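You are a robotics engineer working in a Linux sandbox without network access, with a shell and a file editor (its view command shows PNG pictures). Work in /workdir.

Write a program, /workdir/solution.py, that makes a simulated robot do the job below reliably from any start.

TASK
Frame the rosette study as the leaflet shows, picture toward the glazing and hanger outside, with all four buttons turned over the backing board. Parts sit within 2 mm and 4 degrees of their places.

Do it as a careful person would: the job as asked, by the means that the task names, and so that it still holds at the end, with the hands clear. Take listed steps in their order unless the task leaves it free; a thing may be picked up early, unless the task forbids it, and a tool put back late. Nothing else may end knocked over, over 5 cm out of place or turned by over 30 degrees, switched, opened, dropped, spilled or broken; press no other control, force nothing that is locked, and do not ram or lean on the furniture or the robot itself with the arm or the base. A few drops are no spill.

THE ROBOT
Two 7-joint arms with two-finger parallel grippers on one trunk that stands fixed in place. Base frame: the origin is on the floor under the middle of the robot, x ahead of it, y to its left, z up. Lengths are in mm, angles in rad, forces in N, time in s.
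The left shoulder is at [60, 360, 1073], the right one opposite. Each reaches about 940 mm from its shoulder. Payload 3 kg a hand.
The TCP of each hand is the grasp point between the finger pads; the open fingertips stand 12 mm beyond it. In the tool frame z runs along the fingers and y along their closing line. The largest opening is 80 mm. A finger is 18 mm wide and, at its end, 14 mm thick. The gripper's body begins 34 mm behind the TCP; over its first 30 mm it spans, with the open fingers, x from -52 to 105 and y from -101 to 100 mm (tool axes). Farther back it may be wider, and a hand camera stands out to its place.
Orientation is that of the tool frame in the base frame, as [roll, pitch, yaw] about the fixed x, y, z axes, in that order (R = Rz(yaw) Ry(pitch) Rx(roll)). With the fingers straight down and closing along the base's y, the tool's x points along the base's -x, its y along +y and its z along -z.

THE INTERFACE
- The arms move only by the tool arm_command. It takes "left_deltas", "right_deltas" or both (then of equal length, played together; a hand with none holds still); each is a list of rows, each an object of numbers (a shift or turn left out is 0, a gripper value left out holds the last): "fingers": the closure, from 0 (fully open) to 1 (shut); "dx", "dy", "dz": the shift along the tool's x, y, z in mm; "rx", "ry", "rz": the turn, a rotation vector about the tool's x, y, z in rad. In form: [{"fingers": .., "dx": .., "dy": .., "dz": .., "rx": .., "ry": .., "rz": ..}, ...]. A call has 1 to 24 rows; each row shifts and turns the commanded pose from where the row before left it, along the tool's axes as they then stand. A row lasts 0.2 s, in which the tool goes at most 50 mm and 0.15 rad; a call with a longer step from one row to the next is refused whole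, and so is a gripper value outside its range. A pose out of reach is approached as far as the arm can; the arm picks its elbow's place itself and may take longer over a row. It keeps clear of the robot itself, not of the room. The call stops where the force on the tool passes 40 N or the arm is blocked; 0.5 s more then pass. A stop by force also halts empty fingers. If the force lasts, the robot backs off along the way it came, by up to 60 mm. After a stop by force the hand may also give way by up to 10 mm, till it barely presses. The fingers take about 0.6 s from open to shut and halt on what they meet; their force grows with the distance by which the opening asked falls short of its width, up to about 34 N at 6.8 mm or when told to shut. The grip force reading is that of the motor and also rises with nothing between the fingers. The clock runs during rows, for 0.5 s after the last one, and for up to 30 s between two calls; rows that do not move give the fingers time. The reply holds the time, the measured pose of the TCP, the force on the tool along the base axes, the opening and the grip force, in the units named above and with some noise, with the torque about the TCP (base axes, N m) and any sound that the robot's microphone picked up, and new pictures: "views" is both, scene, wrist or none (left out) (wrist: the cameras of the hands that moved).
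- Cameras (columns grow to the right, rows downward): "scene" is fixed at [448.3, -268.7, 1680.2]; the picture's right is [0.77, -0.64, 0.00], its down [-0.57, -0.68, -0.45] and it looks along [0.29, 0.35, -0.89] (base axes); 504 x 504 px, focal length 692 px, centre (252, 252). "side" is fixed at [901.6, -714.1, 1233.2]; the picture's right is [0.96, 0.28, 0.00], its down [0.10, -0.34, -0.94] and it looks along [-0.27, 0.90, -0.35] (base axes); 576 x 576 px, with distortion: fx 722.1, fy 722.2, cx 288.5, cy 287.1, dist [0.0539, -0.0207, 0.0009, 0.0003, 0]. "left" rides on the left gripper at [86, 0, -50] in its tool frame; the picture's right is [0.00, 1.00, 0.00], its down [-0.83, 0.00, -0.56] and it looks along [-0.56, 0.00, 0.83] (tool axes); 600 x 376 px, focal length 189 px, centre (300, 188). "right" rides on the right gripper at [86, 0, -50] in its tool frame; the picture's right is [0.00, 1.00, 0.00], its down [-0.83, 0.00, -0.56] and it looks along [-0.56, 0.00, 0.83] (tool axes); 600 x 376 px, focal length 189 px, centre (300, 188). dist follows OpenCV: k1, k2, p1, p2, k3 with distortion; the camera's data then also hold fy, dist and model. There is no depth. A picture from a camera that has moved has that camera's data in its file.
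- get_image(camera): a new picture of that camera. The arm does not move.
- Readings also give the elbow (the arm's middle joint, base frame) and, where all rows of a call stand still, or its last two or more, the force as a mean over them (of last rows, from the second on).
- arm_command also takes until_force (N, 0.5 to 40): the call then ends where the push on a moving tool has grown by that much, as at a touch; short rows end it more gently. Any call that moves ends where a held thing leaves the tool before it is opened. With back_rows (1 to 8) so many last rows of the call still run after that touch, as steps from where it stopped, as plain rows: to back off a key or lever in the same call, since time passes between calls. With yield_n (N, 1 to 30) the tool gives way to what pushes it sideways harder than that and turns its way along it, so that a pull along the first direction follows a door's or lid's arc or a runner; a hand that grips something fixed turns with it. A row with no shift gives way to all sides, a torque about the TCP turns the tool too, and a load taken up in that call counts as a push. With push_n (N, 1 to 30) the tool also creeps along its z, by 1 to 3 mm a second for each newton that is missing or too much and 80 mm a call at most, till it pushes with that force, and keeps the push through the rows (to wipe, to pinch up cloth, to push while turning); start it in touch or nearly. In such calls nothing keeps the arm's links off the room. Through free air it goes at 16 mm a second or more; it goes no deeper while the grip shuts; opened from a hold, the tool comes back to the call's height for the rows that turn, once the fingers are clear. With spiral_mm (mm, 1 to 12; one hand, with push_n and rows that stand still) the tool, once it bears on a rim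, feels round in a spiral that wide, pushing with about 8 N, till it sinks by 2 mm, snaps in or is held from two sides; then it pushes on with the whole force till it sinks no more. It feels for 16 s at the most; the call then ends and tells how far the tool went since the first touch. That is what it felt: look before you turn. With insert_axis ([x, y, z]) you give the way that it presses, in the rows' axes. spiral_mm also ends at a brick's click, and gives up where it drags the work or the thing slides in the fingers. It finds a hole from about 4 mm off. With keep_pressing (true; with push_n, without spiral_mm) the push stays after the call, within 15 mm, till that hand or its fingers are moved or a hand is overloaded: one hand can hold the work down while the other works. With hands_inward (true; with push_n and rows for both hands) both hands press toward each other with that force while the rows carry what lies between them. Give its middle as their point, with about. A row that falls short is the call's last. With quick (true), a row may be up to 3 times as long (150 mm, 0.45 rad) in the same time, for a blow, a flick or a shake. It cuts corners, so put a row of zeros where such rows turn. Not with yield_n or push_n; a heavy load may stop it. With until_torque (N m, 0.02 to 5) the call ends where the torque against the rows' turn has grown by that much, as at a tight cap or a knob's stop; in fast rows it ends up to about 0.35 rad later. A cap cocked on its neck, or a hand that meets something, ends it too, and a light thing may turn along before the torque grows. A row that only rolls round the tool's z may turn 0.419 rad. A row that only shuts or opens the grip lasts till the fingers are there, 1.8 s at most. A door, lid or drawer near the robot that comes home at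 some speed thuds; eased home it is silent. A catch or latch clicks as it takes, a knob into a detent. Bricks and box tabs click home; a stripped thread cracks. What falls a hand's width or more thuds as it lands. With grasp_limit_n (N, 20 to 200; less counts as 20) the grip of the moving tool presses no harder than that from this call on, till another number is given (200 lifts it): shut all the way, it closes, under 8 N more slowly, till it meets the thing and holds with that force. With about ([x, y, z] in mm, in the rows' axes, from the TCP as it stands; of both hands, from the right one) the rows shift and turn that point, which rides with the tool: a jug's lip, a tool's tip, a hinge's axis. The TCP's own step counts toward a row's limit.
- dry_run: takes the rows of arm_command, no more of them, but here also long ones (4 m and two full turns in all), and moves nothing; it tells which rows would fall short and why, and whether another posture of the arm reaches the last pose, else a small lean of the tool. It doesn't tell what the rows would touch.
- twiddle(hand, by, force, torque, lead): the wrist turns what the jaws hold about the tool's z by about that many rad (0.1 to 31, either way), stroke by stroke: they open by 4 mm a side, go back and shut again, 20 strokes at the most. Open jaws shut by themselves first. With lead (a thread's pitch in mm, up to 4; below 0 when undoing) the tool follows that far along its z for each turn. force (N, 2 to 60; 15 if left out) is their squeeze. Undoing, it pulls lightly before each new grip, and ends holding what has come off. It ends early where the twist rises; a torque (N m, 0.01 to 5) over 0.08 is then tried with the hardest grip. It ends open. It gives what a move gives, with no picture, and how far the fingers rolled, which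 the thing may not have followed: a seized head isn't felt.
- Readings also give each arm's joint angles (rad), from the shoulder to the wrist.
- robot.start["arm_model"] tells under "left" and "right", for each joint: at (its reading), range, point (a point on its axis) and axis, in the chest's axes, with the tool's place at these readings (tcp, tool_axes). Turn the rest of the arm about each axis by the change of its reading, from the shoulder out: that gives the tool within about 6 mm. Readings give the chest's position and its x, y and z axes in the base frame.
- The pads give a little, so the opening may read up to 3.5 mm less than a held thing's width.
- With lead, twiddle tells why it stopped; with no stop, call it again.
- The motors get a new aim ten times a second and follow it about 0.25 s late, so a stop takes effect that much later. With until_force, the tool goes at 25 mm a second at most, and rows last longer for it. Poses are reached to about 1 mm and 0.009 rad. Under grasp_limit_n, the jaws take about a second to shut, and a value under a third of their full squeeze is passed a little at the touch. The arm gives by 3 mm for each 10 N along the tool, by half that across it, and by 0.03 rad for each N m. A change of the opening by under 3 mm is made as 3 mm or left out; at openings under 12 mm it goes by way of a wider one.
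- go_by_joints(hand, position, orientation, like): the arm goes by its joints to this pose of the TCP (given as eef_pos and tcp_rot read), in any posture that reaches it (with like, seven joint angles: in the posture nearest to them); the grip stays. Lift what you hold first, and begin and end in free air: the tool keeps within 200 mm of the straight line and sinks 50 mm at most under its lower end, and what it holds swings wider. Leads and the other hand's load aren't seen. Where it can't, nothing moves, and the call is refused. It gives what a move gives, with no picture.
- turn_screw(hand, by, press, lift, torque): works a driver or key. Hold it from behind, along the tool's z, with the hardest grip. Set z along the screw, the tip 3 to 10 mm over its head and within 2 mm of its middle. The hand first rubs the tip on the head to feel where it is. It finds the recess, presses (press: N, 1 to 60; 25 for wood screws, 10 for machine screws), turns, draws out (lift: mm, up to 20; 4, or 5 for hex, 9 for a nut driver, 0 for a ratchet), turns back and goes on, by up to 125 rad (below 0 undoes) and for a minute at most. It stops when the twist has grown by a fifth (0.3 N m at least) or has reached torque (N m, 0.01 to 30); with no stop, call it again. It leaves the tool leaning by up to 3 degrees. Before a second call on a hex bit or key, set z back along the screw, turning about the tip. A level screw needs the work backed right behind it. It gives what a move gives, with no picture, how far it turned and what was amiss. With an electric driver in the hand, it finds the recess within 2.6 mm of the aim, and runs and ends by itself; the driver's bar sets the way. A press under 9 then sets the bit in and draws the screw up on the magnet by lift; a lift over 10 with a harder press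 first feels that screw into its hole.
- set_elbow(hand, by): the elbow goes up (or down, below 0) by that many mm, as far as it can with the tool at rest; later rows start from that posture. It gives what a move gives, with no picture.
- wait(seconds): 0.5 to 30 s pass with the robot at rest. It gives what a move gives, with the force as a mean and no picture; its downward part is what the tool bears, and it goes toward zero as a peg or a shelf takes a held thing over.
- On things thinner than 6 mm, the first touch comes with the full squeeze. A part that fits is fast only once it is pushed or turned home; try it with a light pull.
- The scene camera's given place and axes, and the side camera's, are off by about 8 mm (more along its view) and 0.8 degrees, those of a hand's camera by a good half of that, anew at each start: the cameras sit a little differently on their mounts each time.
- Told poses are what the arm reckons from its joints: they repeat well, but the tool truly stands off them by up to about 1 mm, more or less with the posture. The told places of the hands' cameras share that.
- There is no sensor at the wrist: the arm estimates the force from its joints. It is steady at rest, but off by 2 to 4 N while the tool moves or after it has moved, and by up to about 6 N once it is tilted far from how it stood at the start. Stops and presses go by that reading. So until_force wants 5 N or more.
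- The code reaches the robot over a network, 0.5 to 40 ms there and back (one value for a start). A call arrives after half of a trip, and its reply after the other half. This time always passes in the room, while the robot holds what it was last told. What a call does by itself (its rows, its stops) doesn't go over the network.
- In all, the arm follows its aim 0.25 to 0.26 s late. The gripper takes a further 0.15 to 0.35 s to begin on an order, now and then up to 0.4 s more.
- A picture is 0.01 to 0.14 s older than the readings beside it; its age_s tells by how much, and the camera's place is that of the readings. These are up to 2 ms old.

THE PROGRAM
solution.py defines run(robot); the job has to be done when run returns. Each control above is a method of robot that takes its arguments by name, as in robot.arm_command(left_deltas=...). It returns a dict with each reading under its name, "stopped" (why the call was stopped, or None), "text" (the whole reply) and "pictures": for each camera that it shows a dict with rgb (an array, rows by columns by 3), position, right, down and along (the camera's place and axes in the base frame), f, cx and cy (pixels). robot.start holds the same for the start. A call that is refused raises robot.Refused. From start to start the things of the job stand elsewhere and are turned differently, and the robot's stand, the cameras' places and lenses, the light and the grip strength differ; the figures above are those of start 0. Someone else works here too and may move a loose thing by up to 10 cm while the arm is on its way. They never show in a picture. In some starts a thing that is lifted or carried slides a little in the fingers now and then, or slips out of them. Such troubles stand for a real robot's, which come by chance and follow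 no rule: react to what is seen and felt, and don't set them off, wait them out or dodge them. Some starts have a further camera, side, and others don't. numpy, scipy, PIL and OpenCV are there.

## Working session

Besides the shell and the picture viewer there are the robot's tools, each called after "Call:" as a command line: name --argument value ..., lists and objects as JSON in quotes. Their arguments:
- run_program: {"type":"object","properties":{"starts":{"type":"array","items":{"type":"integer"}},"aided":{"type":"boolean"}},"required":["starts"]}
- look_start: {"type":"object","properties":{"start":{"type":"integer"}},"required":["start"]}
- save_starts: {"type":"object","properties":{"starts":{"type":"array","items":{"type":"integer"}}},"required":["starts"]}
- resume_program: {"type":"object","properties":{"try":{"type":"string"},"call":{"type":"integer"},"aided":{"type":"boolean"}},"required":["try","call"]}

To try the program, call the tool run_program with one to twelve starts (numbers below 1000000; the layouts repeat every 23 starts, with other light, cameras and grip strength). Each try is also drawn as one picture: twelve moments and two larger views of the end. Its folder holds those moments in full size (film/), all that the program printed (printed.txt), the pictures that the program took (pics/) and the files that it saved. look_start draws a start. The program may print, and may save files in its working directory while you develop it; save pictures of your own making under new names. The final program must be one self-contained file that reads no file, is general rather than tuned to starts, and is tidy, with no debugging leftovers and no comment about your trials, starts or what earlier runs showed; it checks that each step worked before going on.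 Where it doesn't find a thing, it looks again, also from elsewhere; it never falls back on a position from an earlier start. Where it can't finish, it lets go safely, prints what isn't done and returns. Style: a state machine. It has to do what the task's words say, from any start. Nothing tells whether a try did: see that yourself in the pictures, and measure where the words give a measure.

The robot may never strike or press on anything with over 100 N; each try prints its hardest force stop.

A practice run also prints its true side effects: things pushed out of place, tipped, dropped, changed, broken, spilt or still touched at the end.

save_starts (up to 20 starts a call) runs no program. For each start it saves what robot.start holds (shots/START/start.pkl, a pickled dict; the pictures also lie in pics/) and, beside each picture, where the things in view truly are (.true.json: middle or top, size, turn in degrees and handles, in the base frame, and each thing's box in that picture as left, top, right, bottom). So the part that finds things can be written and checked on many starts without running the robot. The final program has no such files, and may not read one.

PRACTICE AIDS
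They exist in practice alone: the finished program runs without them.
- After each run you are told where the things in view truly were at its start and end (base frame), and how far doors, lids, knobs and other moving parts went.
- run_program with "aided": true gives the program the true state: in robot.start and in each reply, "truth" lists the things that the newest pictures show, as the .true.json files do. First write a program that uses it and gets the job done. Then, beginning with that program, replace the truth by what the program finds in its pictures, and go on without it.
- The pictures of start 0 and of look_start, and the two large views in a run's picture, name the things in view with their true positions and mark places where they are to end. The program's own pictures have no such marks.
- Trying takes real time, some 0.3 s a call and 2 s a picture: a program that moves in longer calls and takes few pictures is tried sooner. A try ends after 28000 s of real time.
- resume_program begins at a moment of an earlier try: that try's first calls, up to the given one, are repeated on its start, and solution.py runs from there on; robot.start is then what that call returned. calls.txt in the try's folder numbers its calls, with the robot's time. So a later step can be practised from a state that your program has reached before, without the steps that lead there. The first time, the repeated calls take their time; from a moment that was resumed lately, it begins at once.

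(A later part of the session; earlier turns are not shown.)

```bash
cd /workdir && wc -l src/*.py *.py && cat build.sh && cat src/a_geometry.py src/b_things.py
```

```text
   159 src/a_geometry.py
   211 src/b_things.py
   297 src/c_vision.py
   161 src/d_arm.py
    79 src/e_scene.py
   180 src/f_plans.py
   281 src/g_job.py
    39 dbg.py
    78 dev.py
     2 devsol.py
    44 ex.py
    28 m2.py
    48 m3.py
    20 m4.py
    13 m5.py
    65 meas.py
    14 mont.py
  1368 prog.py
    21 solution.py
    26 t.py
    21 t1.py
    18 t2.py
    13 t3.py
    40 t4.py
     6 truth.py
  3232 total
#!/bin/bash
cd /workdir; cat src/*.py > prog.py; python3 -m py_compile prog.py
"""Frame the rosette study: pane, mount, study and backing board, then the four buttons.

A hand takes each sheet from the rack by its top edge and stands it in the frame's rebate.  The fingers
open, the hand's camera checks how the sheet leans there, and it is lowered on one finger like a lid.
Each button is pinched by its fin, pressed down and twisted over the board.  A rack or frame that is
out of reach or hemmed in is first drawn aside, and the rack is put back at the end.

Lengths are in mm, angles in degrees, and poses are 4 x 4 matrices in the base frame.
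"""
import itertools
from contextlib import contextmanager
from dataclasses import dataclass, replace
from enum import Enum, auto

import cv2
import numpy as np
from scipy.optimize import least_squares
from scipy.spatial.transform import Rotation


# ---------------------------------------------------------------------------------------- geometry

def shift(x=0.0, y=0.0, z=0.0):
    pose = np.eye(4)
    pose[:3, 3] = x, y, z
    return pose


def turn(x=0.0, y=0.0, z=0.0):
    """The turn by a rotation vector."""
    pose = np.eye(4)
    pose[:3, :3] = cv2.Rodrigues(np.radians([float(x), float(y), float(z)]))[0]
    return pose


def nudge(six):
    return shift(*six[:3]) @ turn(*six[3:6])


def inverse(pose):
    return np.linalg.inv(pose)


def apply(pose, points):
    return np.asarray(points, float) @ pose[:3, :3].T + pose[:3, 3]


def spot(pose):
    return pose[:3, 3]


def turn_of(pose):
    return np.degrees(Rotation.from_matrix(pose[:3, :3]).as_rotvec())


def heading(vector):
    return np.degrees(np.arctan2(vector[1], vector[0]))


def wrap(angle, period=360):
    return (angle + period / 2) % period - period / 2


def length(vectors):
    return np.linalg.norm(vectors, axis=-1)


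def unit(vectors):
    return vectors / np.maximum(length(vectors), 1e-9)[..., None]


def apart(a, b, lever=100.0):
    """How far two poses differ, with their turn counted at the end of a lever."""
    return length(spot(a) - spot(b)) + lever * np.radians(length(turn_of(inverse(a) @ b)))


def grid(xs, ys, zs):
    return np.array(list(itertools.product(xs, ys, zs)), float)


def rectangle(half_x, half_y, z):
    """The four sides (+x, +y, -x, -y) of a level rectangle, counter-clockwise."""
    corners = np.array([[half_x, -half_y, z], [half_x, half_y, z], [-half_x, half_y, z], [-half_x, -half_y, z]])
    return np.stack([corners, np.roll(corners, -1, 0)], 1).astype(float)


class Boxes:
    """A solid made of oriented boxes."""

    def __init__(self, centres, axes, halves):
        self.centres, self.axes, self.halves = centres, axes, halves

    @classmethod
    def of(cls, *spans):
        """Each span is (x from, x to, y from, y to, z from, z to)."""
        spans = np.array(spans, float).reshape(-1, 3, 2)
        return cls(spans.mean(2), np.tile(np.eye(3), (len(spans), 1, 1)), np.ptp(spans, axis=2) / 2)

    @classmethod
    def beam(cls, start, end, radius):
        z = unit(end - start)
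        x = unit(np.cross(z, np.eye(3)[np.argmin(abs(z))]))
        halves = [[radius, radius, length(end - start) / 2 + radius / 2]]
        return cls((start + end)[None] / 2, np.stack([x, np.cross(z, x), z], 1)[None], np.array(halves))

    def __add__(self, other):
        return Boxes(np.vstack([self.centres, other.centres]), np.vstack([self.axes, other.axes]),
                     np.vstack([self.halves, other.halves]))

    def at(self, pose):
        return Boxes(apply(pose, self.centres), pose[:3, :3] @ self.axes, self.halves)

    def grown(self, margin):
        return Boxes(self.centres, self.axes, self.halves + margin)

    def corners(self):
        local = grid((-1, 1), (-1, 1), (-1, 1))[None] * self.halves[:, None]
        return (self.centres[:, None] + local @ self.axes.transpose(0, 2, 1)).reshape(-1, 3)

    def gap(self, other, enough=100.0):
        """A lower bound of the distance to another solid (separating axes); negative where they overlap."""
        offsets = other.centres[None] - self.centres[:, None]
        i, j = np.nonzero(length(offsets) - length(self.halves)[:, None] - length(other.halves) < enough)
        if not len(i):
            return enough
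        mine, theirs = self.axes[i].transpose(0, 2, 1), other.axes[j].transpose(0, 2, 1)
        crossed = unit(np.cross(mine[:, :, None], theirs[:, None]).reshape(-1, 9, 3) + 1e-6)
        lines = np.concatenate([mine, theirs, crossed], 1)
        gaps = (abs(lines @ offsets[i, j, :, None]) - abs(lines @ self.axes[i]) @ self.halves[i, :, None]
                - abs(lines @ other.axes[j]) @ other.halves[j, :, None])
        return min(enough, gaps.max(1).min())

    def hides(self, eye, points):
        """Which points lie behind this solid as seen from the eye."""
        start = (eye - self.centres)[:, None] @ self.axes
        ray = (points - eye) @ self.axes + 1e-9
        halves = self.halves[:, None] - 0.2
        a, b = (-halves - start) / ray, (halves - start) / ray
        enter, leave = np.minimum(a, b).max(2), np.maximum(a, b).min(2)
        return ((enter < leave) & (enter > 0) & (enter < 1)).any(0)

    def outline(self, eye):
        """The longer edges that show from the eye: silhouettes, and creases between broad faces."""
        lines = []
        for centre, axes, half in zip(self.centres, self.axes, self.halves):
            seen_from = (eye - centre) @ axes
            for k in np.nonzero(half > 6)[0]:
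                others = [(k + 1) % 3, (k + 2) % 3]
                for signs in itertools.product((-1, 1), repeat=2):
                    faces = np.sum(signs * seen_from[others] > half[others])
                    if faces == 1 or (faces == 2 and half[others].min() > 5):
                        middle = centre + axes[:, others] @ (signs * half[others])
                        lines.append([middle - axes[:, k] * half[k], middle + axes[:, k] * half[k]])
        return np.array(lines).reshape(-1, 2, 3)


NOTHING = Boxes.of()


# ------------------------------------------------------------------------------------------ things

TABLE_Z = 760.0
TABLE = Boxes.of((0, 2000, -1500, 1500, 0, TABLE_Z))


@dataclass(frozen=True)
class Sheet:
    """Axes of a sheet: x along its long side, y up as it stands in the rack, z out of its front."""
    name: str
    thickness: float
    colour: str
    slot: float
    lean: float
    border: float = 0.0

    def solid(self):
        x, y, z, b = SHEET_X, SHEET_Y, self.thickness / 2, self.border
        if not b:
            return Boxes.of((-x, x, -y, y, -z, z))
        return Boxes.of((-x, x, y - b, y, -z, z), (-x, x, -y, b - y, -z, z),
                        (x - b, x, -y, y, -z, z), (-x, b - x, -y, y, -z, z))

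    def edges(self, eye):
        """Its silhouette, and that of its window, as seen from the eye."""
        outward = np.array([eye[0], eye[1], -eye[0], -eye[1]])
        lines = []
        for inset in {0, self.border}:
            sides = rectangle(SHEET_X - inset, SHEET_Y - inset, np.sign(eye[2]) * self.thickness / 2)
            sides[(outward + inset > [SHEET_X, SHEET_Y] * 2) != bool(inset), :, 2] *= -1
            lines.append(sides)
        return np.vstack(lines)

    def racked(self, lean=None):
        """Its pose in the rack's axes."""
        lean = self.lean if lean is None else lean
        return shift(0, self.slot, RACK_FLOOR) @ turn(x=90 - lean) @ shift(y=SHEET_Y)

    def margin_spots(self):
        """Points along the plain margin of both faces."""
        faces = (-self.thickness / 2, self.thickness / 2)
        return np.vstack([grid(range(-66, 67, 12), (-46, 46), faces), grid((-68, 68), range(-36, 37, 12), faces)])


SHEET_X, SHEET_Y = 75.0, 53.0
PANE = Sheet("glazing pane", 2.0, "clear", slot=-62, lean=2.7)
MOUNT = Sheet("window mount", 2.5, "blue", slot=-26, lean=4.6, border=17)
STUDY = Sheet("rosette study", 1.8, "pale", slot=10, lean=2.8)
BACKING = Sheet("backing board", 3.0, "brown", slot=46, lean=2.7)
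SHEETS = (PANE, MOUNT, STUDY, BACKING)

RACK_FLOOR, RACK_BLOCK_X, RACK_BLOCK_TOP = 8.0, 40.0, 33.0
RACK_BLOCKS = grid((-RACK_BLOCK_X, RACK_BLOCK_X), (-73, -44, -8, 28, 62), [RACK_BLOCK_TOP])
FRAME_X, FRAME_Y, FRAME_HEIGHT = 102.0, 80.0, 18.0
REBATE_X, REBATE_Y, REBATE_DEPTH, LEDGE = 76.0, 54.0, 10.7, 6.0
BUTTONS = [turn(z=90 * k) @ shift(x=(88, 66)[k % 2]) @ turn(z=90) for k in range(4)]
FIN = Boxes.of((6.5, 20, -1.5, 1.5, 0, 10.5))
FIN_RADIUS, BUTTON_TURN = 13.0, 90.0


class Thing:
    """Something that stands on the table.  Its pose is None until it has been seen."""
    name = ""
    height = TABLE_Z
    symmetry = 360
    pose = None

    def solid(self):
        raise NotImplementedError

    def landmarks(self):
        """Level edges along its x or y, by which it is searched for."""
        raise NotImplementedError

    def likely_poses(self, view, around, radius):
        return poses_by_edges(self, view, around, radius)

    def patches(self):
        """Pairs of a colour and the points that have it."""
        raise NotImplementedError

    def edges(self, eye):
        """The edges to fit, and for each whether it is known to be darker on its left."""
        lines = self.solid().outline(eye)
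        return lines, np.zeros(len(lines), bool)

    def placed(self):
        return NOTHING if self.pose is None else self.solid().at(self.pose)

    def unflipped(self, pose, like=None):
        """Of the poses that look the same, the one nearest to another (its present one, if none is given)."""
        like = next(known for known in (like, self.pose, pose) if known is not None)
        return min((pose @ turn(z=yaw) for yaw in range(0, 360, self.symmetry)), key=lambda twin: apart(twin, like))

    @contextmanager
    def supposed_at(self, pose):
        actual, self.pose = self.pose, pose
        try:
            yield
        finally:
            self.pose = actual


class Frame(Thing):
    """The frame, face down; its origin is the middle of its back."""
    name = "picture frame"
    height = TABLE_Z + FRAME_HEIGHT
    symmetry = 180
    half_size, handle_width = (FRAME_X, FRAME_Y), 3.0

    def __init__(self):
        self.sheets = []
        self.turned = [0.0] * 4

    def depth(self):
        """What is left of the rebate's depth."""
        return REBATE_DEPTH - sum(sheet.thickness for sheet in self.sheets)

    def solid(self):
        spans = []
        for x, y, top in ((REBATE_X + 0.8, REBATE_Y + 0.8, 0), (REBATE_X - LEDGE, REBATE_Y - LEDGE, -REBATE_DEPTH)):
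            for side in (-1, 1):
                spans.append((side * x, side * FRAME_X, -FRAME_Y, FRAME_Y, -FRAME_HEIGHT, top))
                spans.append((-FRAME_X, FRAME_X, side * y, side * FRAME_Y, -FRAME_HEIGHT, top))
        fins = (FIN.at(button @ turn(z=angle)) for button, angle in zip(BUTTONS, self.turned))
        return sum(fins, Boxes.of(*spans))

    def landmarks(self):
        return np.vstack([rectangle(FRAME_X, FRAME_Y, -3), rectangle(REBATE_X, REBATE_Y, -3)]
                         + [rectangle(REBATE_X - LEDGE, REBATE_Y - LEDGE, -15)] * (MOUNT not in self.sheets))

    def edges(self, eye):
        outward = np.array([eye[0], eye[1], -eye[0], -eye[1]])
        slope = (outward - [REBATE_X, REBATE_Y] * 2) / eye[2]
        outside = (outward - [FRAME_X, FRAME_Y] * 2) / eye[2]
        walls = rectangle(REBATE_X + 0.1, REBATE_Y + 0.1, -0.6)
        shaded = walls[slope * self.depth() < -1.0]
        plain = [rectangle(FRAME_X, FRAME_Y, 0)[(outside < 0) | (outside > 0.3)],
                 rectangle(FRAME_X, FRAME_Y, -FRAME_HEIGHT)[outside >= 0], walls[slope * self.depth() > 1.0]]
        if MOUNT not in self.sheets:
            plain.append(rectangle(REBATE_X - LEDGE + 0.4, REBATE_Y - LEDGE + 0.4, -FRAME_HEIGHT)[slope < -0.1])
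        lines = np.vstack([shaded] + plain)
        return lines, np.arange(len(lines)) < len(shaded)

    def patches(self):
        rim = np.vstack([grid((-90, -70, -50, -35, 35, 50, 70, 90), (-68, 68), [0]),
                         grid((-90, 90), (-50, -35, 35, 50), [0])])
        return [("dark", rim)]

    def open_buttons(self):
        return [index for index, angle in enumerate(self.turned) if abs(angle - BUTTON_TURN) > 2.5]

    def pinch(self, index, side, angle):
        """The tool's pose when it holds a button's fin at that angle; side is 0 or 180."""
        return BUTTONS[index] @ turn(z=angle) @ shift(FIN_RADIUS, 0, 16.5) @ turn(z=side) @ DOWN

    def handles(self):
        return [self.pinch(index, side, angle) for index, angle in enumerate(self.turned) for side in (0, 180)]


class Rack(Thing):
    """The rack; its y points to its back plate."""
    name = "framing rack"
    half_size, handle_width = (65, 82), 16.0

    def __init__(self):
        self.sheets = list(SHEETS)

    def body(self):
        cuts = [-82] + [sheet.slot + side * (sheet.thickness / 2 + 0.8) for sheet in SHEETS for side in (-1, 1)] + [76]
        blocks = [(x - 8, x + 8, near, far, RACK_FLOOR, RACK_BLOCK_TOP)
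                  for x in (-RACK_BLOCK_X, RACK_BLOCK_X) for near, far in zip(cuts[::2], cuts[1::2])]
        return Boxes.of((-65, 65, -82, 82, 0, RACK_FLOOR), (-65, 65, 76, 82, 0, 75), *blocks)

    def solid(self):
        return sum((sheet.solid().at(sheet.racked()) for sheet in self.sheets), self.body())

    def landmarks(self):
        tops = [apply(sheet.racked(), [[-SHEET_X, SHEET_Y, 0], [SHEET_X, SHEET_Y, 0]]).round()
                for sheet in self.sheets]
        rows = [[[x + side, -82, RACK_BLOCK_TOP], [x + side, 0, RACK_BLOCK_TOP]]
                for x in (-RACK_BLOCK_X, RACK_BLOCK_X) for side in (-8, 8)]
        return np.array(tops * 2 + rows + [[[-65, 79, 75], [65, 79, 75]]] + list(rectangle(65, 82, 6)[[0, 2, 3]]))

    def patches(self):
        return [("brown", RACK_BLOCKS)] + [(sheet.colour, apply(sheet.racked(), sheet.margin_spots()))
                                           for sheet in self.sheets if sheet is not PANE]

    def handles(self):
        return [shift(*block) @ turn(z=90) @ DOWN @ turn(y=tilt) @ shift(z=1)
                for block in RACK_BLOCKS[RACK_BLOCKS[:, 1] < 0] for tilt in (0, -15, -30)]


class Leaflet(Thing):
    """The leaflet on its easel; its origin is the middle of its foot, and it leans along y."""
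    name = "leaflet"
    BOARD = shift(z=1) @ turn(x=60)

    def solid(self):
        return Boxes.of((-210, 210, 0, 305, -2, 0)).at(self.BOARD)

    def likely_poses(self, view, around, radius):
        return poses_by_colour(self, view, around, radius)

    def patches(self):
        paper = np.vstack([grid(range(-195, 196, 26), (16, 157, 240), [0]), grid((-100, 0), (50, 110), [0])])
        drawings = np.vstack([grid((125, 150, 175), (55, 70, 85), [0]), grid((35, 50, 65), [70], [0])])
        table = grid(range(-195, 196, 26), [-16], [0])
        return [("pale", apply(self.BOARD, paper)), ("brown", apply(self.BOARD, drawings)), ("brown", table)]
```

```bash
cd /workdir && cat src/c_vision.py src/d_arm.py
```

```text
# ------------------------------------------------------------------------------------------ vision

EDGE_FLOOR = 0.035
FOUND = 0.6


class View:
    """A picture, its camera's pose, and the parts of the robot that stand in its way."""
    CHANNELS = np.array([[1 / 3, 1 / 3, 1 / 3], [1.2, -1.2, 0], [0, 0.9, -0.9]], np.float32)

    def __init__(self, camera, picture, mounting, blockers):
        self.camera, self.blockers = camera, blockers
        self.rgb = cv2.GaussianBlur(np.asarray(picture["rgb"], np.float32), (0, 0), 0.5)
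        self.tones = self.rgb @ self.CHANNELS.T
        self.told = shift(*picture["position"])
        axes = np.column_stack([picture["right"], picture["down"], picture["along"]])
        self.told[:3, :3] = Rotation.from_matrix(axes).as_matrix()
        self.pose = self.told @ mounting
        self.focal = picture["f"]
        self.centre = np.array([picture["cx"], picture["cy"]]) - 0.5

    def pixels(self, local):
        """The pixels of points given in the camera's axes."""
        return self.centre + self.focal * local[..., :2] / np.maximum(local[..., 2:], 1.0)

    def project(self, points):
        return self.pixels(apply(inverse(self.pose), points))

    def on_level(self, pixels, z):
        """Where the rays of pixels meet a level plane; far away for those that miss it."""
        rays = np.column_stack([(pixels - self.centre) / self.focal, np.ones(len(pixels))]) @ self.pose[:3, :3].T
        reach = (z - self.pose[2, 3]) / (rays[:, 2] + 1e-9)
        return spot(self.pose)[:2] + rays[:, :2] * np.where(reach > 0, reach, 1e6)[:, None]

    def shows(self, points, solid=NOTHING):
        pixels = self.project(points)
        inside = ((pixels > 4) & (pixels < np.array(self.rgb.shape[1::-1]) - [5, 14])).all(1)
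        return inside & ~(self.blockers + solid).hides(spot(self.pose), points)

    def colours(self, points):
        return sample(self.rgb, self.project(points))

    def has_colour(self, points, colour):
        red, green, blue = self.colours(points).T + 4
        level = np.median(self.tones[::6, ::6, 0])
        if colour == "blue":
            return blue > 1.12 * red
        if colour == "pale":
            return (red < 1.35 * blue) & (blue < 1.25 * red) & (green > 0.55 * level)
        if colour in ("brown", "wood"):
            return red > (1.25 if colour == "brown" else 1.6) * blue
        return (green < level) & (red > green)

    def profiles(self, pixels, along, offsets):
        """The steps of tone across edges, relative to the brightness there: (edge, offset, channel)."""
        across = along[:, ::-1] * [1, -1]
        reach = np.arange(offsets[0] - 0.5, offsets[-1] + 0.6, 0.5)
        where = (pixels[:, None, None] + reach[:, None, None] * across[:, None, None]
                 + np.arange(-2, 3)[:, None] * along[:, None, None])
        tones = sample(self.tones, where).mean(2)
        return (tones[:, 2:] - tones[:, :-2]) / (tones[..., :1].mean(1, keepdims=True) + 15), across

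    def edge_pixels(self):
        """All edge pixels and their directions."""
        tones = cv2.GaussianBlur(self.tones, (0, 0), 0.7)
        level = cv2.blur(tones[..., 0], (7, 7))[..., None] + 15
        gx, gy = (cv2.Sobel(tones, cv2.CV_32F, *order) / 8 / level for order in ((1, 0), (0, 1)))
        xx, yy, xy = (cv2.blur((a * b).sum(2), (3, 3)) for a, b in ((gx, gx), (gy, gy), (gx, gy)))
        angle = 0.5 * np.arctan2(2 * xy, xx - yy)
        strength = 1000 * np.sqrt((gx ** 2 + gy ** 2).sum(2))
        ridges = cv2.Canny((strength * np.cos(angle)).astype(np.int16), (strength * np.sin(angle)).astype(np.int16),
                           20, 40, L2gradient=True)
        rows, columns = np.nonzero(ridges)
        angle = angle[rows, columns]
        return np.column_stack([columns, rows]).astype(float), np.column_stack([-np.sin(angle), np.cos(angle)])


def sample(image, pixels):
    if not pixels.size:
        return np.zeros(pixels.shape[:-1] + (3,), np.float32)
    flat = np.clip(pixels, -10, 5000).reshape(len(pixels), -1, 2).astype(np.float32)
    values = cv2.remap(image, flat, None, cv2.INTER_CUBIC, borderMode=cv2.BORDER_REPLICATE)
    return values.reshape(pixels.shape[:-1] + (3,))


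class Trace:
    """Points along those edges of one model that one view shows."""

    def __init__(self, view, pose, lines, shaded, hidden_by, spacing=5.0):
        counts = np.maximum(length(lines[:, 1] - lines[:, 0]) // spacing, 2).astype(int) - 1
        line = np.repeat(np.arange(len(lines)), counts)
        share = np.concatenate([np.linspace(0, 1, count + 2)[1:-1] for count in counts])[:, None]
        points = lines[line, 0] * (1 - share) + lines[line, 1] * share
        shown = view.shows(apply(pose, points), hidden_by)
        self.view, self.points, self.line = view, points[shown], line[shown]
        self.directions = unit(lines[:, 1] - lines[:, 0])[self.line]
        self.shaded = shaded[self.line]

    def steps(self, local, offsets):
        """The points' pixels for a pose in the camera's axes, the steps of tone there, and the normals."""
        pixels = self.view.pixels(apply(local, self.points))
        along = unit(self.view.pixels(apply(local, self.points + self.directions)) - pixels)
        return (pixels, *self.view.profiles(pixels, along, offsets))

    def match(self, local, reach):
        """Find the likeliest edge within reach pixels of each point."""
        offsets = np.arange(-reach - 0.5, reach + 0.6, 0.5)
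        pixels, steps, self.across = self.steps(local, offsets)
        strength = np.where(self.shaded[:, None] & (steps[..., 0] > 0), 0, length(steps))
        before, peak, after = strength[:, :-2], strength[:, 1:-1], strength[:, 2:]
        merit = np.sqrt(np.minimum(peak, 0.25)) * np.exp(-(offsets[1:-1] / reach) ** 2)
        merit *= (peak >= before) & (peak > after) & (peak > EDGE_FLOOR)
        best = np.arange(len(pixels)), merit.argmax(1)
        bend = np.minimum(before[best] - 2 * peak[best] + after[best], -1e-6)
        self.miss = offsets[1:-1][best[1]] + np.clip(0.25 * (before[best] - after[best]) / bend, -0.3, 0.3)
        self.found = pixels + self.miss[:, None] * self.across
        self.weight = np.minimum(peak[best] / 0.1, 1) * (merit[best] > 0)

    def misses(self, local):
        return ((self.view.pixels(apply(local, self.points)) - self.found) * self.across).sum(1)

    def hits(self, local, tolerance=1.2):
        """Which points have an edge within the tolerance."""
        self.match(local, np.ceil(tolerance))
        return (self.weight > 0) & (abs(self.miss) < tolerance)


def fit(traces, local_poses, spread, reaches):
    """The parameters, zero give or take spread, for which local_poses lays each trace on its picture's edges."""
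    spread = np.asarray(spread, float)
    scaled = np.zeros(len(spread))

    def misses(values):
        return np.concatenate([trace.misses(pose) for trace, pose in zip(traces, local_poses(values * spread))])

    for reach in reaches:
        for trace, pose in zip(traces, local_poses(scaled * spread)):
            trace.match(pose, reach)
        miss = misses(scaled)
        slopes = np.column_stack([(misses(scaled + step) - miss) / 0.01 for step in 0.01 * np.eye(len(spread))])
        change = np.zeros(len(spread))
        for _ in range(5):
            weight = np.concatenate([trace.weight for trace in traces])
            weight = weight / (1 + ((miss + slopes @ change) / (0.25 * reach)) ** 2)
            change = -np.linalg.solve((slopes.T * weight) @ slopes + np.eye(len(spread)),
                                      (slopes.T * weight) @ miss + scaled)
        scaled += change
    return scaled * spread


def trace_thing(thing, view, pose, others):
    lines, shaded = thing.edges(apply(inverse(pose), spot(view.pose)))
    return Trace(view, pose, lines, shaded, thing.solid().at(pose) + others)


def agreement(thing, view, pose, others, tolerance=1.2):
    """From 0 to 1, how well the picture's edges and colours bear out the thing at this pose."""
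    trace = trace_thing(thing, view, pose, others)
    hits = trace.hits(inverse(view.pose) @ pose, tolerance)
    lengthwise = abs(trace.directions[:, 0]) > 0.7
    edges = np.sqrt(np.prod([hits[part].sum() / (part.sum() + 4) for part in (lengthwise, ~lengthwise)]))
    hidden_by = thing.solid().at(pose) + others
    shares = []
    for colour, points in thing.patches():
        points = apply(pose, points)
        right = view.has_colour(points[view.shows(points, hidden_by)], colour)
        shares.append((right.sum() + 1) / (len(right) + 2))
    return edges * min(1.0, 0.15 + np.mean(shares))


def refine(thing, view, pose, others, reaches=(8, 5, 3, 2, 1.5)):
    """Fit a thing that stands near the pose; gives the agreement and the pose."""
    pose = shift(z=thing.height - pose[2, 3]) @ pose
    for stage, rise in ((reaches[:2], 0.05), (reaches[2:], 0.3)):
        local = inverse(view.pose) @ pose
        x, y, z, yaw = fit([trace_thing(thing, view, pose, others)],
                           lambda p: [local @ shift(*p[:3]) @ turn(z=p[3])], (20, 20, rise, 10), stage)
        pose = pose @ shift(x, y, z) @ turn(z=yaw)
    return agreement(thing, view, pose, others), pose


def poses_by_edges(thing, view, around, radius, cell=4.0):
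    """Poses at which many of the thing's landmarks lie on edges that run the same way."""
    pixels, along = view.edge_pixels()
    lines = thing.landmarks()
    levels = {}
    for z in set(lines[:, 0, 2]):
        places = view.on_level(pixels, thing.height + z)
        levels[z] = places - around[:2], unit(view.on_level(pixels + 0.2 * along, thing.height + z) - places)
    inner = int(radius / cell)
    outer = inner + int(abs(lines[..., :2]).max() / cell) + 2
    peaks = []
    for yaw in range(0, thing.symmetry, 3):
        axes = turn(z=yaw)[:2, :2]
        marks, votes = {}, 0
        for start, end in lines:
            axis, z = int(abs(end[1] - start[1]) > 1), start[2]
            if (axis, z) not in marks:
                places, ways = levels[z]
                cells = np.rint(places[abs(ways @ axes[:, 1 - axis]) < 0.2] @ axes / cell)
                cells = cells[(abs(cells) <= outer).all(1)].astype(int) + outer
                mark = np.zeros((2 * outer + 1,) * 2, np.float32)
                mark[cells[:, 1], cells[:, 0]] = 1
                marks[axis, z] = (cv2.dilate(mark, np.ones((3, 3))) + cv2.dilate(mark, np.ones((3, 1) if axis else (1, 3))))
            span = int(length(end - start) / cell) | 1
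            sums = cv2.boxFilter(marks[axis, z], -1, (1, span) if axis else (span, 1), normalize=False)
            x, y = np.rint((start + end)[:2] / 2 / cell).astype(int) + outer
            votes = votes + sums[y - inner:y + inner + 1, x - inner:x + inner + 1]
        for _ in range(4):
            _, top, _, (x, y) = cv2.minMaxLoc(votes)
            peaks.append((top, yaw, around[:2] + axes @ [x - inner, y - inner] * cell))
            cv2.circle(votes, (x, y), 5, 0, -1)
    return distinct_poses(thing, peaks)


def poses_by_colour(thing, view, around, radius, cell=10.0):
    """Poses at which many of the thing's patches have their colours."""
    inner = int(radius / cell)
    outer = inner + int(max(length(points[:, :2]).max() for _, points in thing.patches()) / cell) + 1
    steps = np.arange(-outer, outer + 1) * cell
    marks, peaks = {}, []
    for colour, points in thing.patches():
        for z in set(points[:, 2].round()):
            level = grid(around[0] + steps, around[1] + steps, [thing.height + z])
            marks[colour, z] = (view.shows(level) * (view.has_colour(level, colour) - 0.7)).reshape(len(steps), -1)
    for yaw in range(0, thing.symmetry, 4):
        votes = 0
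        for colour, points in thing.patches():
            cells = np.rint(apply(turn(z=yaw), points)[:, :2] / cell).astype(int) + outer
            for (x, y), z in zip(cells, points[:, 2].round()):
                votes = votes + marks[colour, z][x - inner:x + inner + 1, y - inner:y + inner + 1]
        _, top, _, (y, x) = cv2.minMaxLoc(votes)
        peaks.append((top, yaw, around[:2] + np.array([x - inner, y - inner]) * cell))
    return distinct_poses(thing, peaks)[:4]


def distinct_poses(thing, peaks, count=24):
    """The best of (votes, yaw, place), without near twins."""
    kept = []
    for _, yaw, place in sorted(peaks, key=lambda peak: -peak[0]):
        if len(kept) < count and all(length(place - p) > 18 or 8 < abs(yaw - y) < thing.symmetry - 8 for y, p in kept):
            kept.append((yaw, place))
    return [shift(*place, thing.height) @ turn(z=yaw) for yaw, place in kept]


def search(thing, view, around, radius, others):
    """Look for a thing anywhere within the radius; gives the agreement and the pose."""
    poses = thing.likely_poses(view, around, radius)
    poses.sort(key=lambda pose: -agreement(thing, view, pose, others, tolerance=4))
    return max((refine(thing, view, pose, others) for pose in poses[:6]), key=lambda result: result[0])


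def find_sheet(sheet, view, guesses, others):
    """Fit a sheet that is near one of the guessed poses; gives the share of its edges that show, and its pose."""
    def traced(pose):
        lines = sheet.edges(apply(inverse(pose), spot(view.pose)))
        return Trace(view, pose, lines, np.zeros(len(lines), bool), others, spacing=3), inverse(view.pose) @ pose

    def share(pose, tolerance):
        trace, local = traced(pose)
        return trace.hits(local, tolerance).sum() / (len(trace.points) + 10)

    def fitted(pose):
        for reaches in ((7, 4), (3, 2, 1.5)):
            trace, local = traced(pose)
            pose = pose @ nudge(fit([trace], lambda p: [local @ nudge(p)], (3, 1.5, 3, 3, 1.5, 1.5), reaches))
        return share(pose, 1.0), pose

    return max(map(fitted, sorted(guesses, key=lambda pose: -share(pose, 4))[:8]), key=lambda result: result[0])


def camera_mounting(frame, views, poses, others):
    """How a hand's camera truly sits, and the frame's pose, from views that each gave a pose for the frame."""
    spread = np.array([4, 4, 4, 0.6, 0.6, 0.6, 10, 10, 0.2, 3])
    corners = frame.solid().corners()[:32]

    def place(p):
        return poses[0] @ shift(*p[6:9]) @ turn(z=p[9])

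    def local_poses(p):
        return [inverse(view.told @ nudge(p)) @ place(p) for view in views]

    def misses(p):
        pixels = [view.pixels(apply(local, corners)) - view.project(apply(pose, corners))
                  for view, local, pose in zip(views, local_poses(p), poses)]
        return np.concatenate([np.ravel(pixels), p / spread])

    rough = least_squares(misses, np.zeros(10), loss="soft_l1").x
    for view in views:
        view.pose = view.told @ nudge(rough)
    traces = [trace_thing(frame, view, place(rough), others) for view in views]
    fine = rough + fit(traces, lambda p: local_poses(rough + p), spread, (3, 2, 1.5, 1.5))
    for view in views:
        view.pose = view.told @ nudge(fine)
    return nudge(fine), place(fine)


# -------------------------------------------------------------------------------------------- arms

DOWN = turn(y=180)
FULL_OPENING = 80.0
FINGERTIP = 12.4
HAND = Boxes.of((-24, 24, -101, 101, -60, -34), (-34, 34, -103, 103, -110, -60), (-52, 0, -22, 22, -100, -36),
                (0, 100, -20, 20, -100, -42), (100, 118, -20, 20, -90, -52),
                (-75, 75, -75, 75, -165, -110), (-55, 55, -55, 55, -300, -165))
PALM = Boxes.of((-20, 20, -101, 101, -60, -36))
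FAST, STEADY, GENTLE, CREEP = 200.0, 70.0, 30.0, 10.0
ROW_TIME, ROW_TURN, MOST_ROWS = 0.2, 8.0, 24
TOUCH_FORCE = 6.0
CLEARANCE = 20.0


class Trouble(Exception):
    """A step didn't work."""


def fingers(opening):
    spans = []
    for side in (-1, 1):
        face = side * opening / 2
        spans += [(-9, 9, face, face + side * 14, -8, 12), (-10, 10, face + side * 3, face + side * 20, -20, -8),
                  (-10, 10, face + side * 3, face + side * 27, -36, -20)]
    return Boxes.of(*spans)


def row(before, after):
    step = inverse(before) @ after
    return dict(zip(("dx", "dy", "dz", "rx", "ry", "rz"), [*spot(step).tolist(), *np.radians(turn_of(step)).tolist()]))


def straight(start, end, stride):
    """Poses along the straight way, at most one row apart."""
    way, swing = spot(end) - spot(start), turn_of(inverse(start) @ end)
    count = int(max(length(way) / stride, length(swing) / ROW_TURN) - 1e-6) + 1
    return [shift(*way * share) @ start @ turn(*swing * share) for share in np.arange(1, count + 1) / count]


class Arm:
    """One arm, with the pose that it was last told (aim) and the true mounting of its camera."""

    def __init__(self, robot, side):
        self.robot, self.side, self.reply = robot, side, robot.start
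        self.shoulder = np.add(robot.start["chest position"], robot.start["arm_model"][side]["point"][0])
        self.outward = np.sign(self.shoulder[1])
        self.parking = shift(*self.shoulder + [290, 170 * self.outward, 70]) @ turn(z=-50 * self.outward) @ DOWN
        self.aim = self.pose
        self.mounting, self.calibrated = np.eye(4), False
        self.load = NOTHING

    @property
    def pose(self):
        pose = shift(*self.reply[f"{self.side}_eef_pos"])
        pose[:3, :3] = Rotation.from_euler("xyz", self.reply[f"{self.side}_tcp_rot"]).as_matrix()
        return pose

    @property
    def opening(self):
        return self.reply[f"{self.side}_opening"]

    def blockers(self, camera):
        if camera == self.side:
            return (fingers(self.opening).grown(1.5) + PALM).at(self.pose)
        elbow, wrist = np.array(self.reply[f"{self.side}_elbow"]), apply(self.pose, [0, 0, -210])
        return ((fingers(self.opening) + HAND).at(self.pose)
                + Boxes.beam(self.shoulder, elbow, 75) + Boxes.beam(elbow, wrist, 75))

    def easy_yaw(self, place):
        """The hand's yaw over this place with the wrist in the middle of its range."""
        return heading(place - self.shoulder) - 45 * self.outward

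    def posture(self, pose):
        """A pose as place, lean about x and y, and the yaw by which the wrist gets there."""
        lean = unit(np.cross([0, 0, -1], pose[:3, 2])) * np.degrees(np.arccos(np.clip(-pose[2, 2], -1, 1)))
        middle = self.easy_yaw(spot(pose))
        return np.array([*spot(pose), *lean[:2], middle + wrap(heading(-(turn(*-lean) @ pose)[:, 0]) - middle)])

    def strain(self, pose):
        """0 for an easy pose, and 1 where the arm is nearly stretched or the wrist nearly at its end."""
        flange = apply(pose, [0, 0, -207]) - self.shoulder
        along = flange @ pose[:3, 2]
        stretch = np.hypot(along, length(flange - along * pose[:3, 2]) - 88)
        twist = abs(self.posture(pose)[5] - self.easy_yaw(spot(pose)))
        return max(0.0, (stretch - 605) / 100, (twist - 100) / 52)

    def reaches(self, poses):
        poses = [poses[i] for i in np.unique(np.linspace(0, len(poses) - 1, MOST_ROWS).round().astype(int))]
        rows = [row(before, after) for before, after in zip([self.aim] + poses, poses)]
        return "every row is in reach" in self.robot.dry_run(**{f"{self.side}_deltas": rows})["text"]

    def play(self, rows, **options):
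        """Gives why the rows ended early, or None."""
        for first in range(0, len(rows), MOST_ROWS):
            self.reply = self.robot.arm_command(**{f"{self.side}_deltas": rows[first:first + MOST_ROWS]}, **options)
            if self.reply["stopped"] or "out of reach" in self.reply["text"]:
                self.aim = self.pose
                return self.reply["stopped"] or "out of reach"
        return None

    def follow(self, poses, speed=STEADY):
        way = [self.aim]
        for pose in poses:
            way += straight(way[-1], pose, speed * ROW_TIME)
        self.aim = way[-1]
        why = self.play([row(before, after) for before, after in zip(way, way[1:])] + [{}])
        if why or apart(self.aim, self.pose) > 10:
            self.aim = self.pose
            raise Trouble(f"the {self.side} hand fell short: {why}")

    def trim(self):
        """Make up for what friction has left the tool short of its aim."""
        for _ in range(2):
            if apart(self.aim, self.pose) > 0.7:
                self.play([row(self.pose, self.aim), {}])

    def touch(self, goal):
        """Creep toward the goal until the tool meets something; gives how far it stays short."""
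        start = self.aim
        way = [start] + straight(start, goal, CREEP * ROW_TIME)
        stopped = self.play([row(before, after) for before, after in zip(way, way[1:])], until_force=TOUCH_FORCE)
        back = unit(spot(start) - spot(goal))
        short = (spot(self.pose) - spot(goal)) @ back
        self.aim = shift(*back * short) @ goal if stopped else goal
        return short

    def set_opening(self, *openings):
        self.play([{"fingers": 1 - opening / FULL_OPENING} for opening in openings])

    def grasp(self, width, what):
        self.set_opening(0)
        if not max(0.5, width - 3.5) < self.opening < width + 2:
            raise Trouble(f"the fingers shut to {self.opening} mm, which isn't the {what}")

    def routes(self, goal):
        """Ways to the goal, the shorter first: straight, or raised and drawn in toward the shoulder."""
        start, end = self.posture(self.aim), self.posture(goal)
        corners = [[start, end]]
        for lift, back in sorted(itertools.product((0, 40, 90, 150, 230), (0, 70, 160)), key=sum):
            vias = np.array([start, end])
            vias[:, :2] += back * unit(self.shoulder[:2] - vias[:, :2])
            vias[:, 2] = max(vias[:, 2].max(), vias[:, 2].min() + lift)
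            corners.append([start, *vias, end])
        for points in corners:
            postures = []
                count = int(max(length((b - a)[:3]) / (FAST * ROW_TIME), length((b - a)[3:]) / (0.95 * ROW_TURN))) + 1
                postures += list(np.linspace(a, b, count + 1)[1:])
            yield [shift(*p[:3]) @ turn(p[3], p[4]) @ turn(z=p[5]) @ DOWN for p in postures]

    def travel(self, goal, obstacles):
        """Go through free air."""
        body = HAND + fingers(self.opening) + self.load
        margin = min(body.at(end).gap(obstacles, CLEARANCE) for end in (self.aim, goal)) - 2
        for route in self.routes(goal):
            if all(body.at(pose).gap(obstacles, CLEARANCE) > margin for pose in route) and self.reaches(route):
                return self.follow(route, FAST)
        raise Trouble(f"the {self.side} hand has no free way")
```

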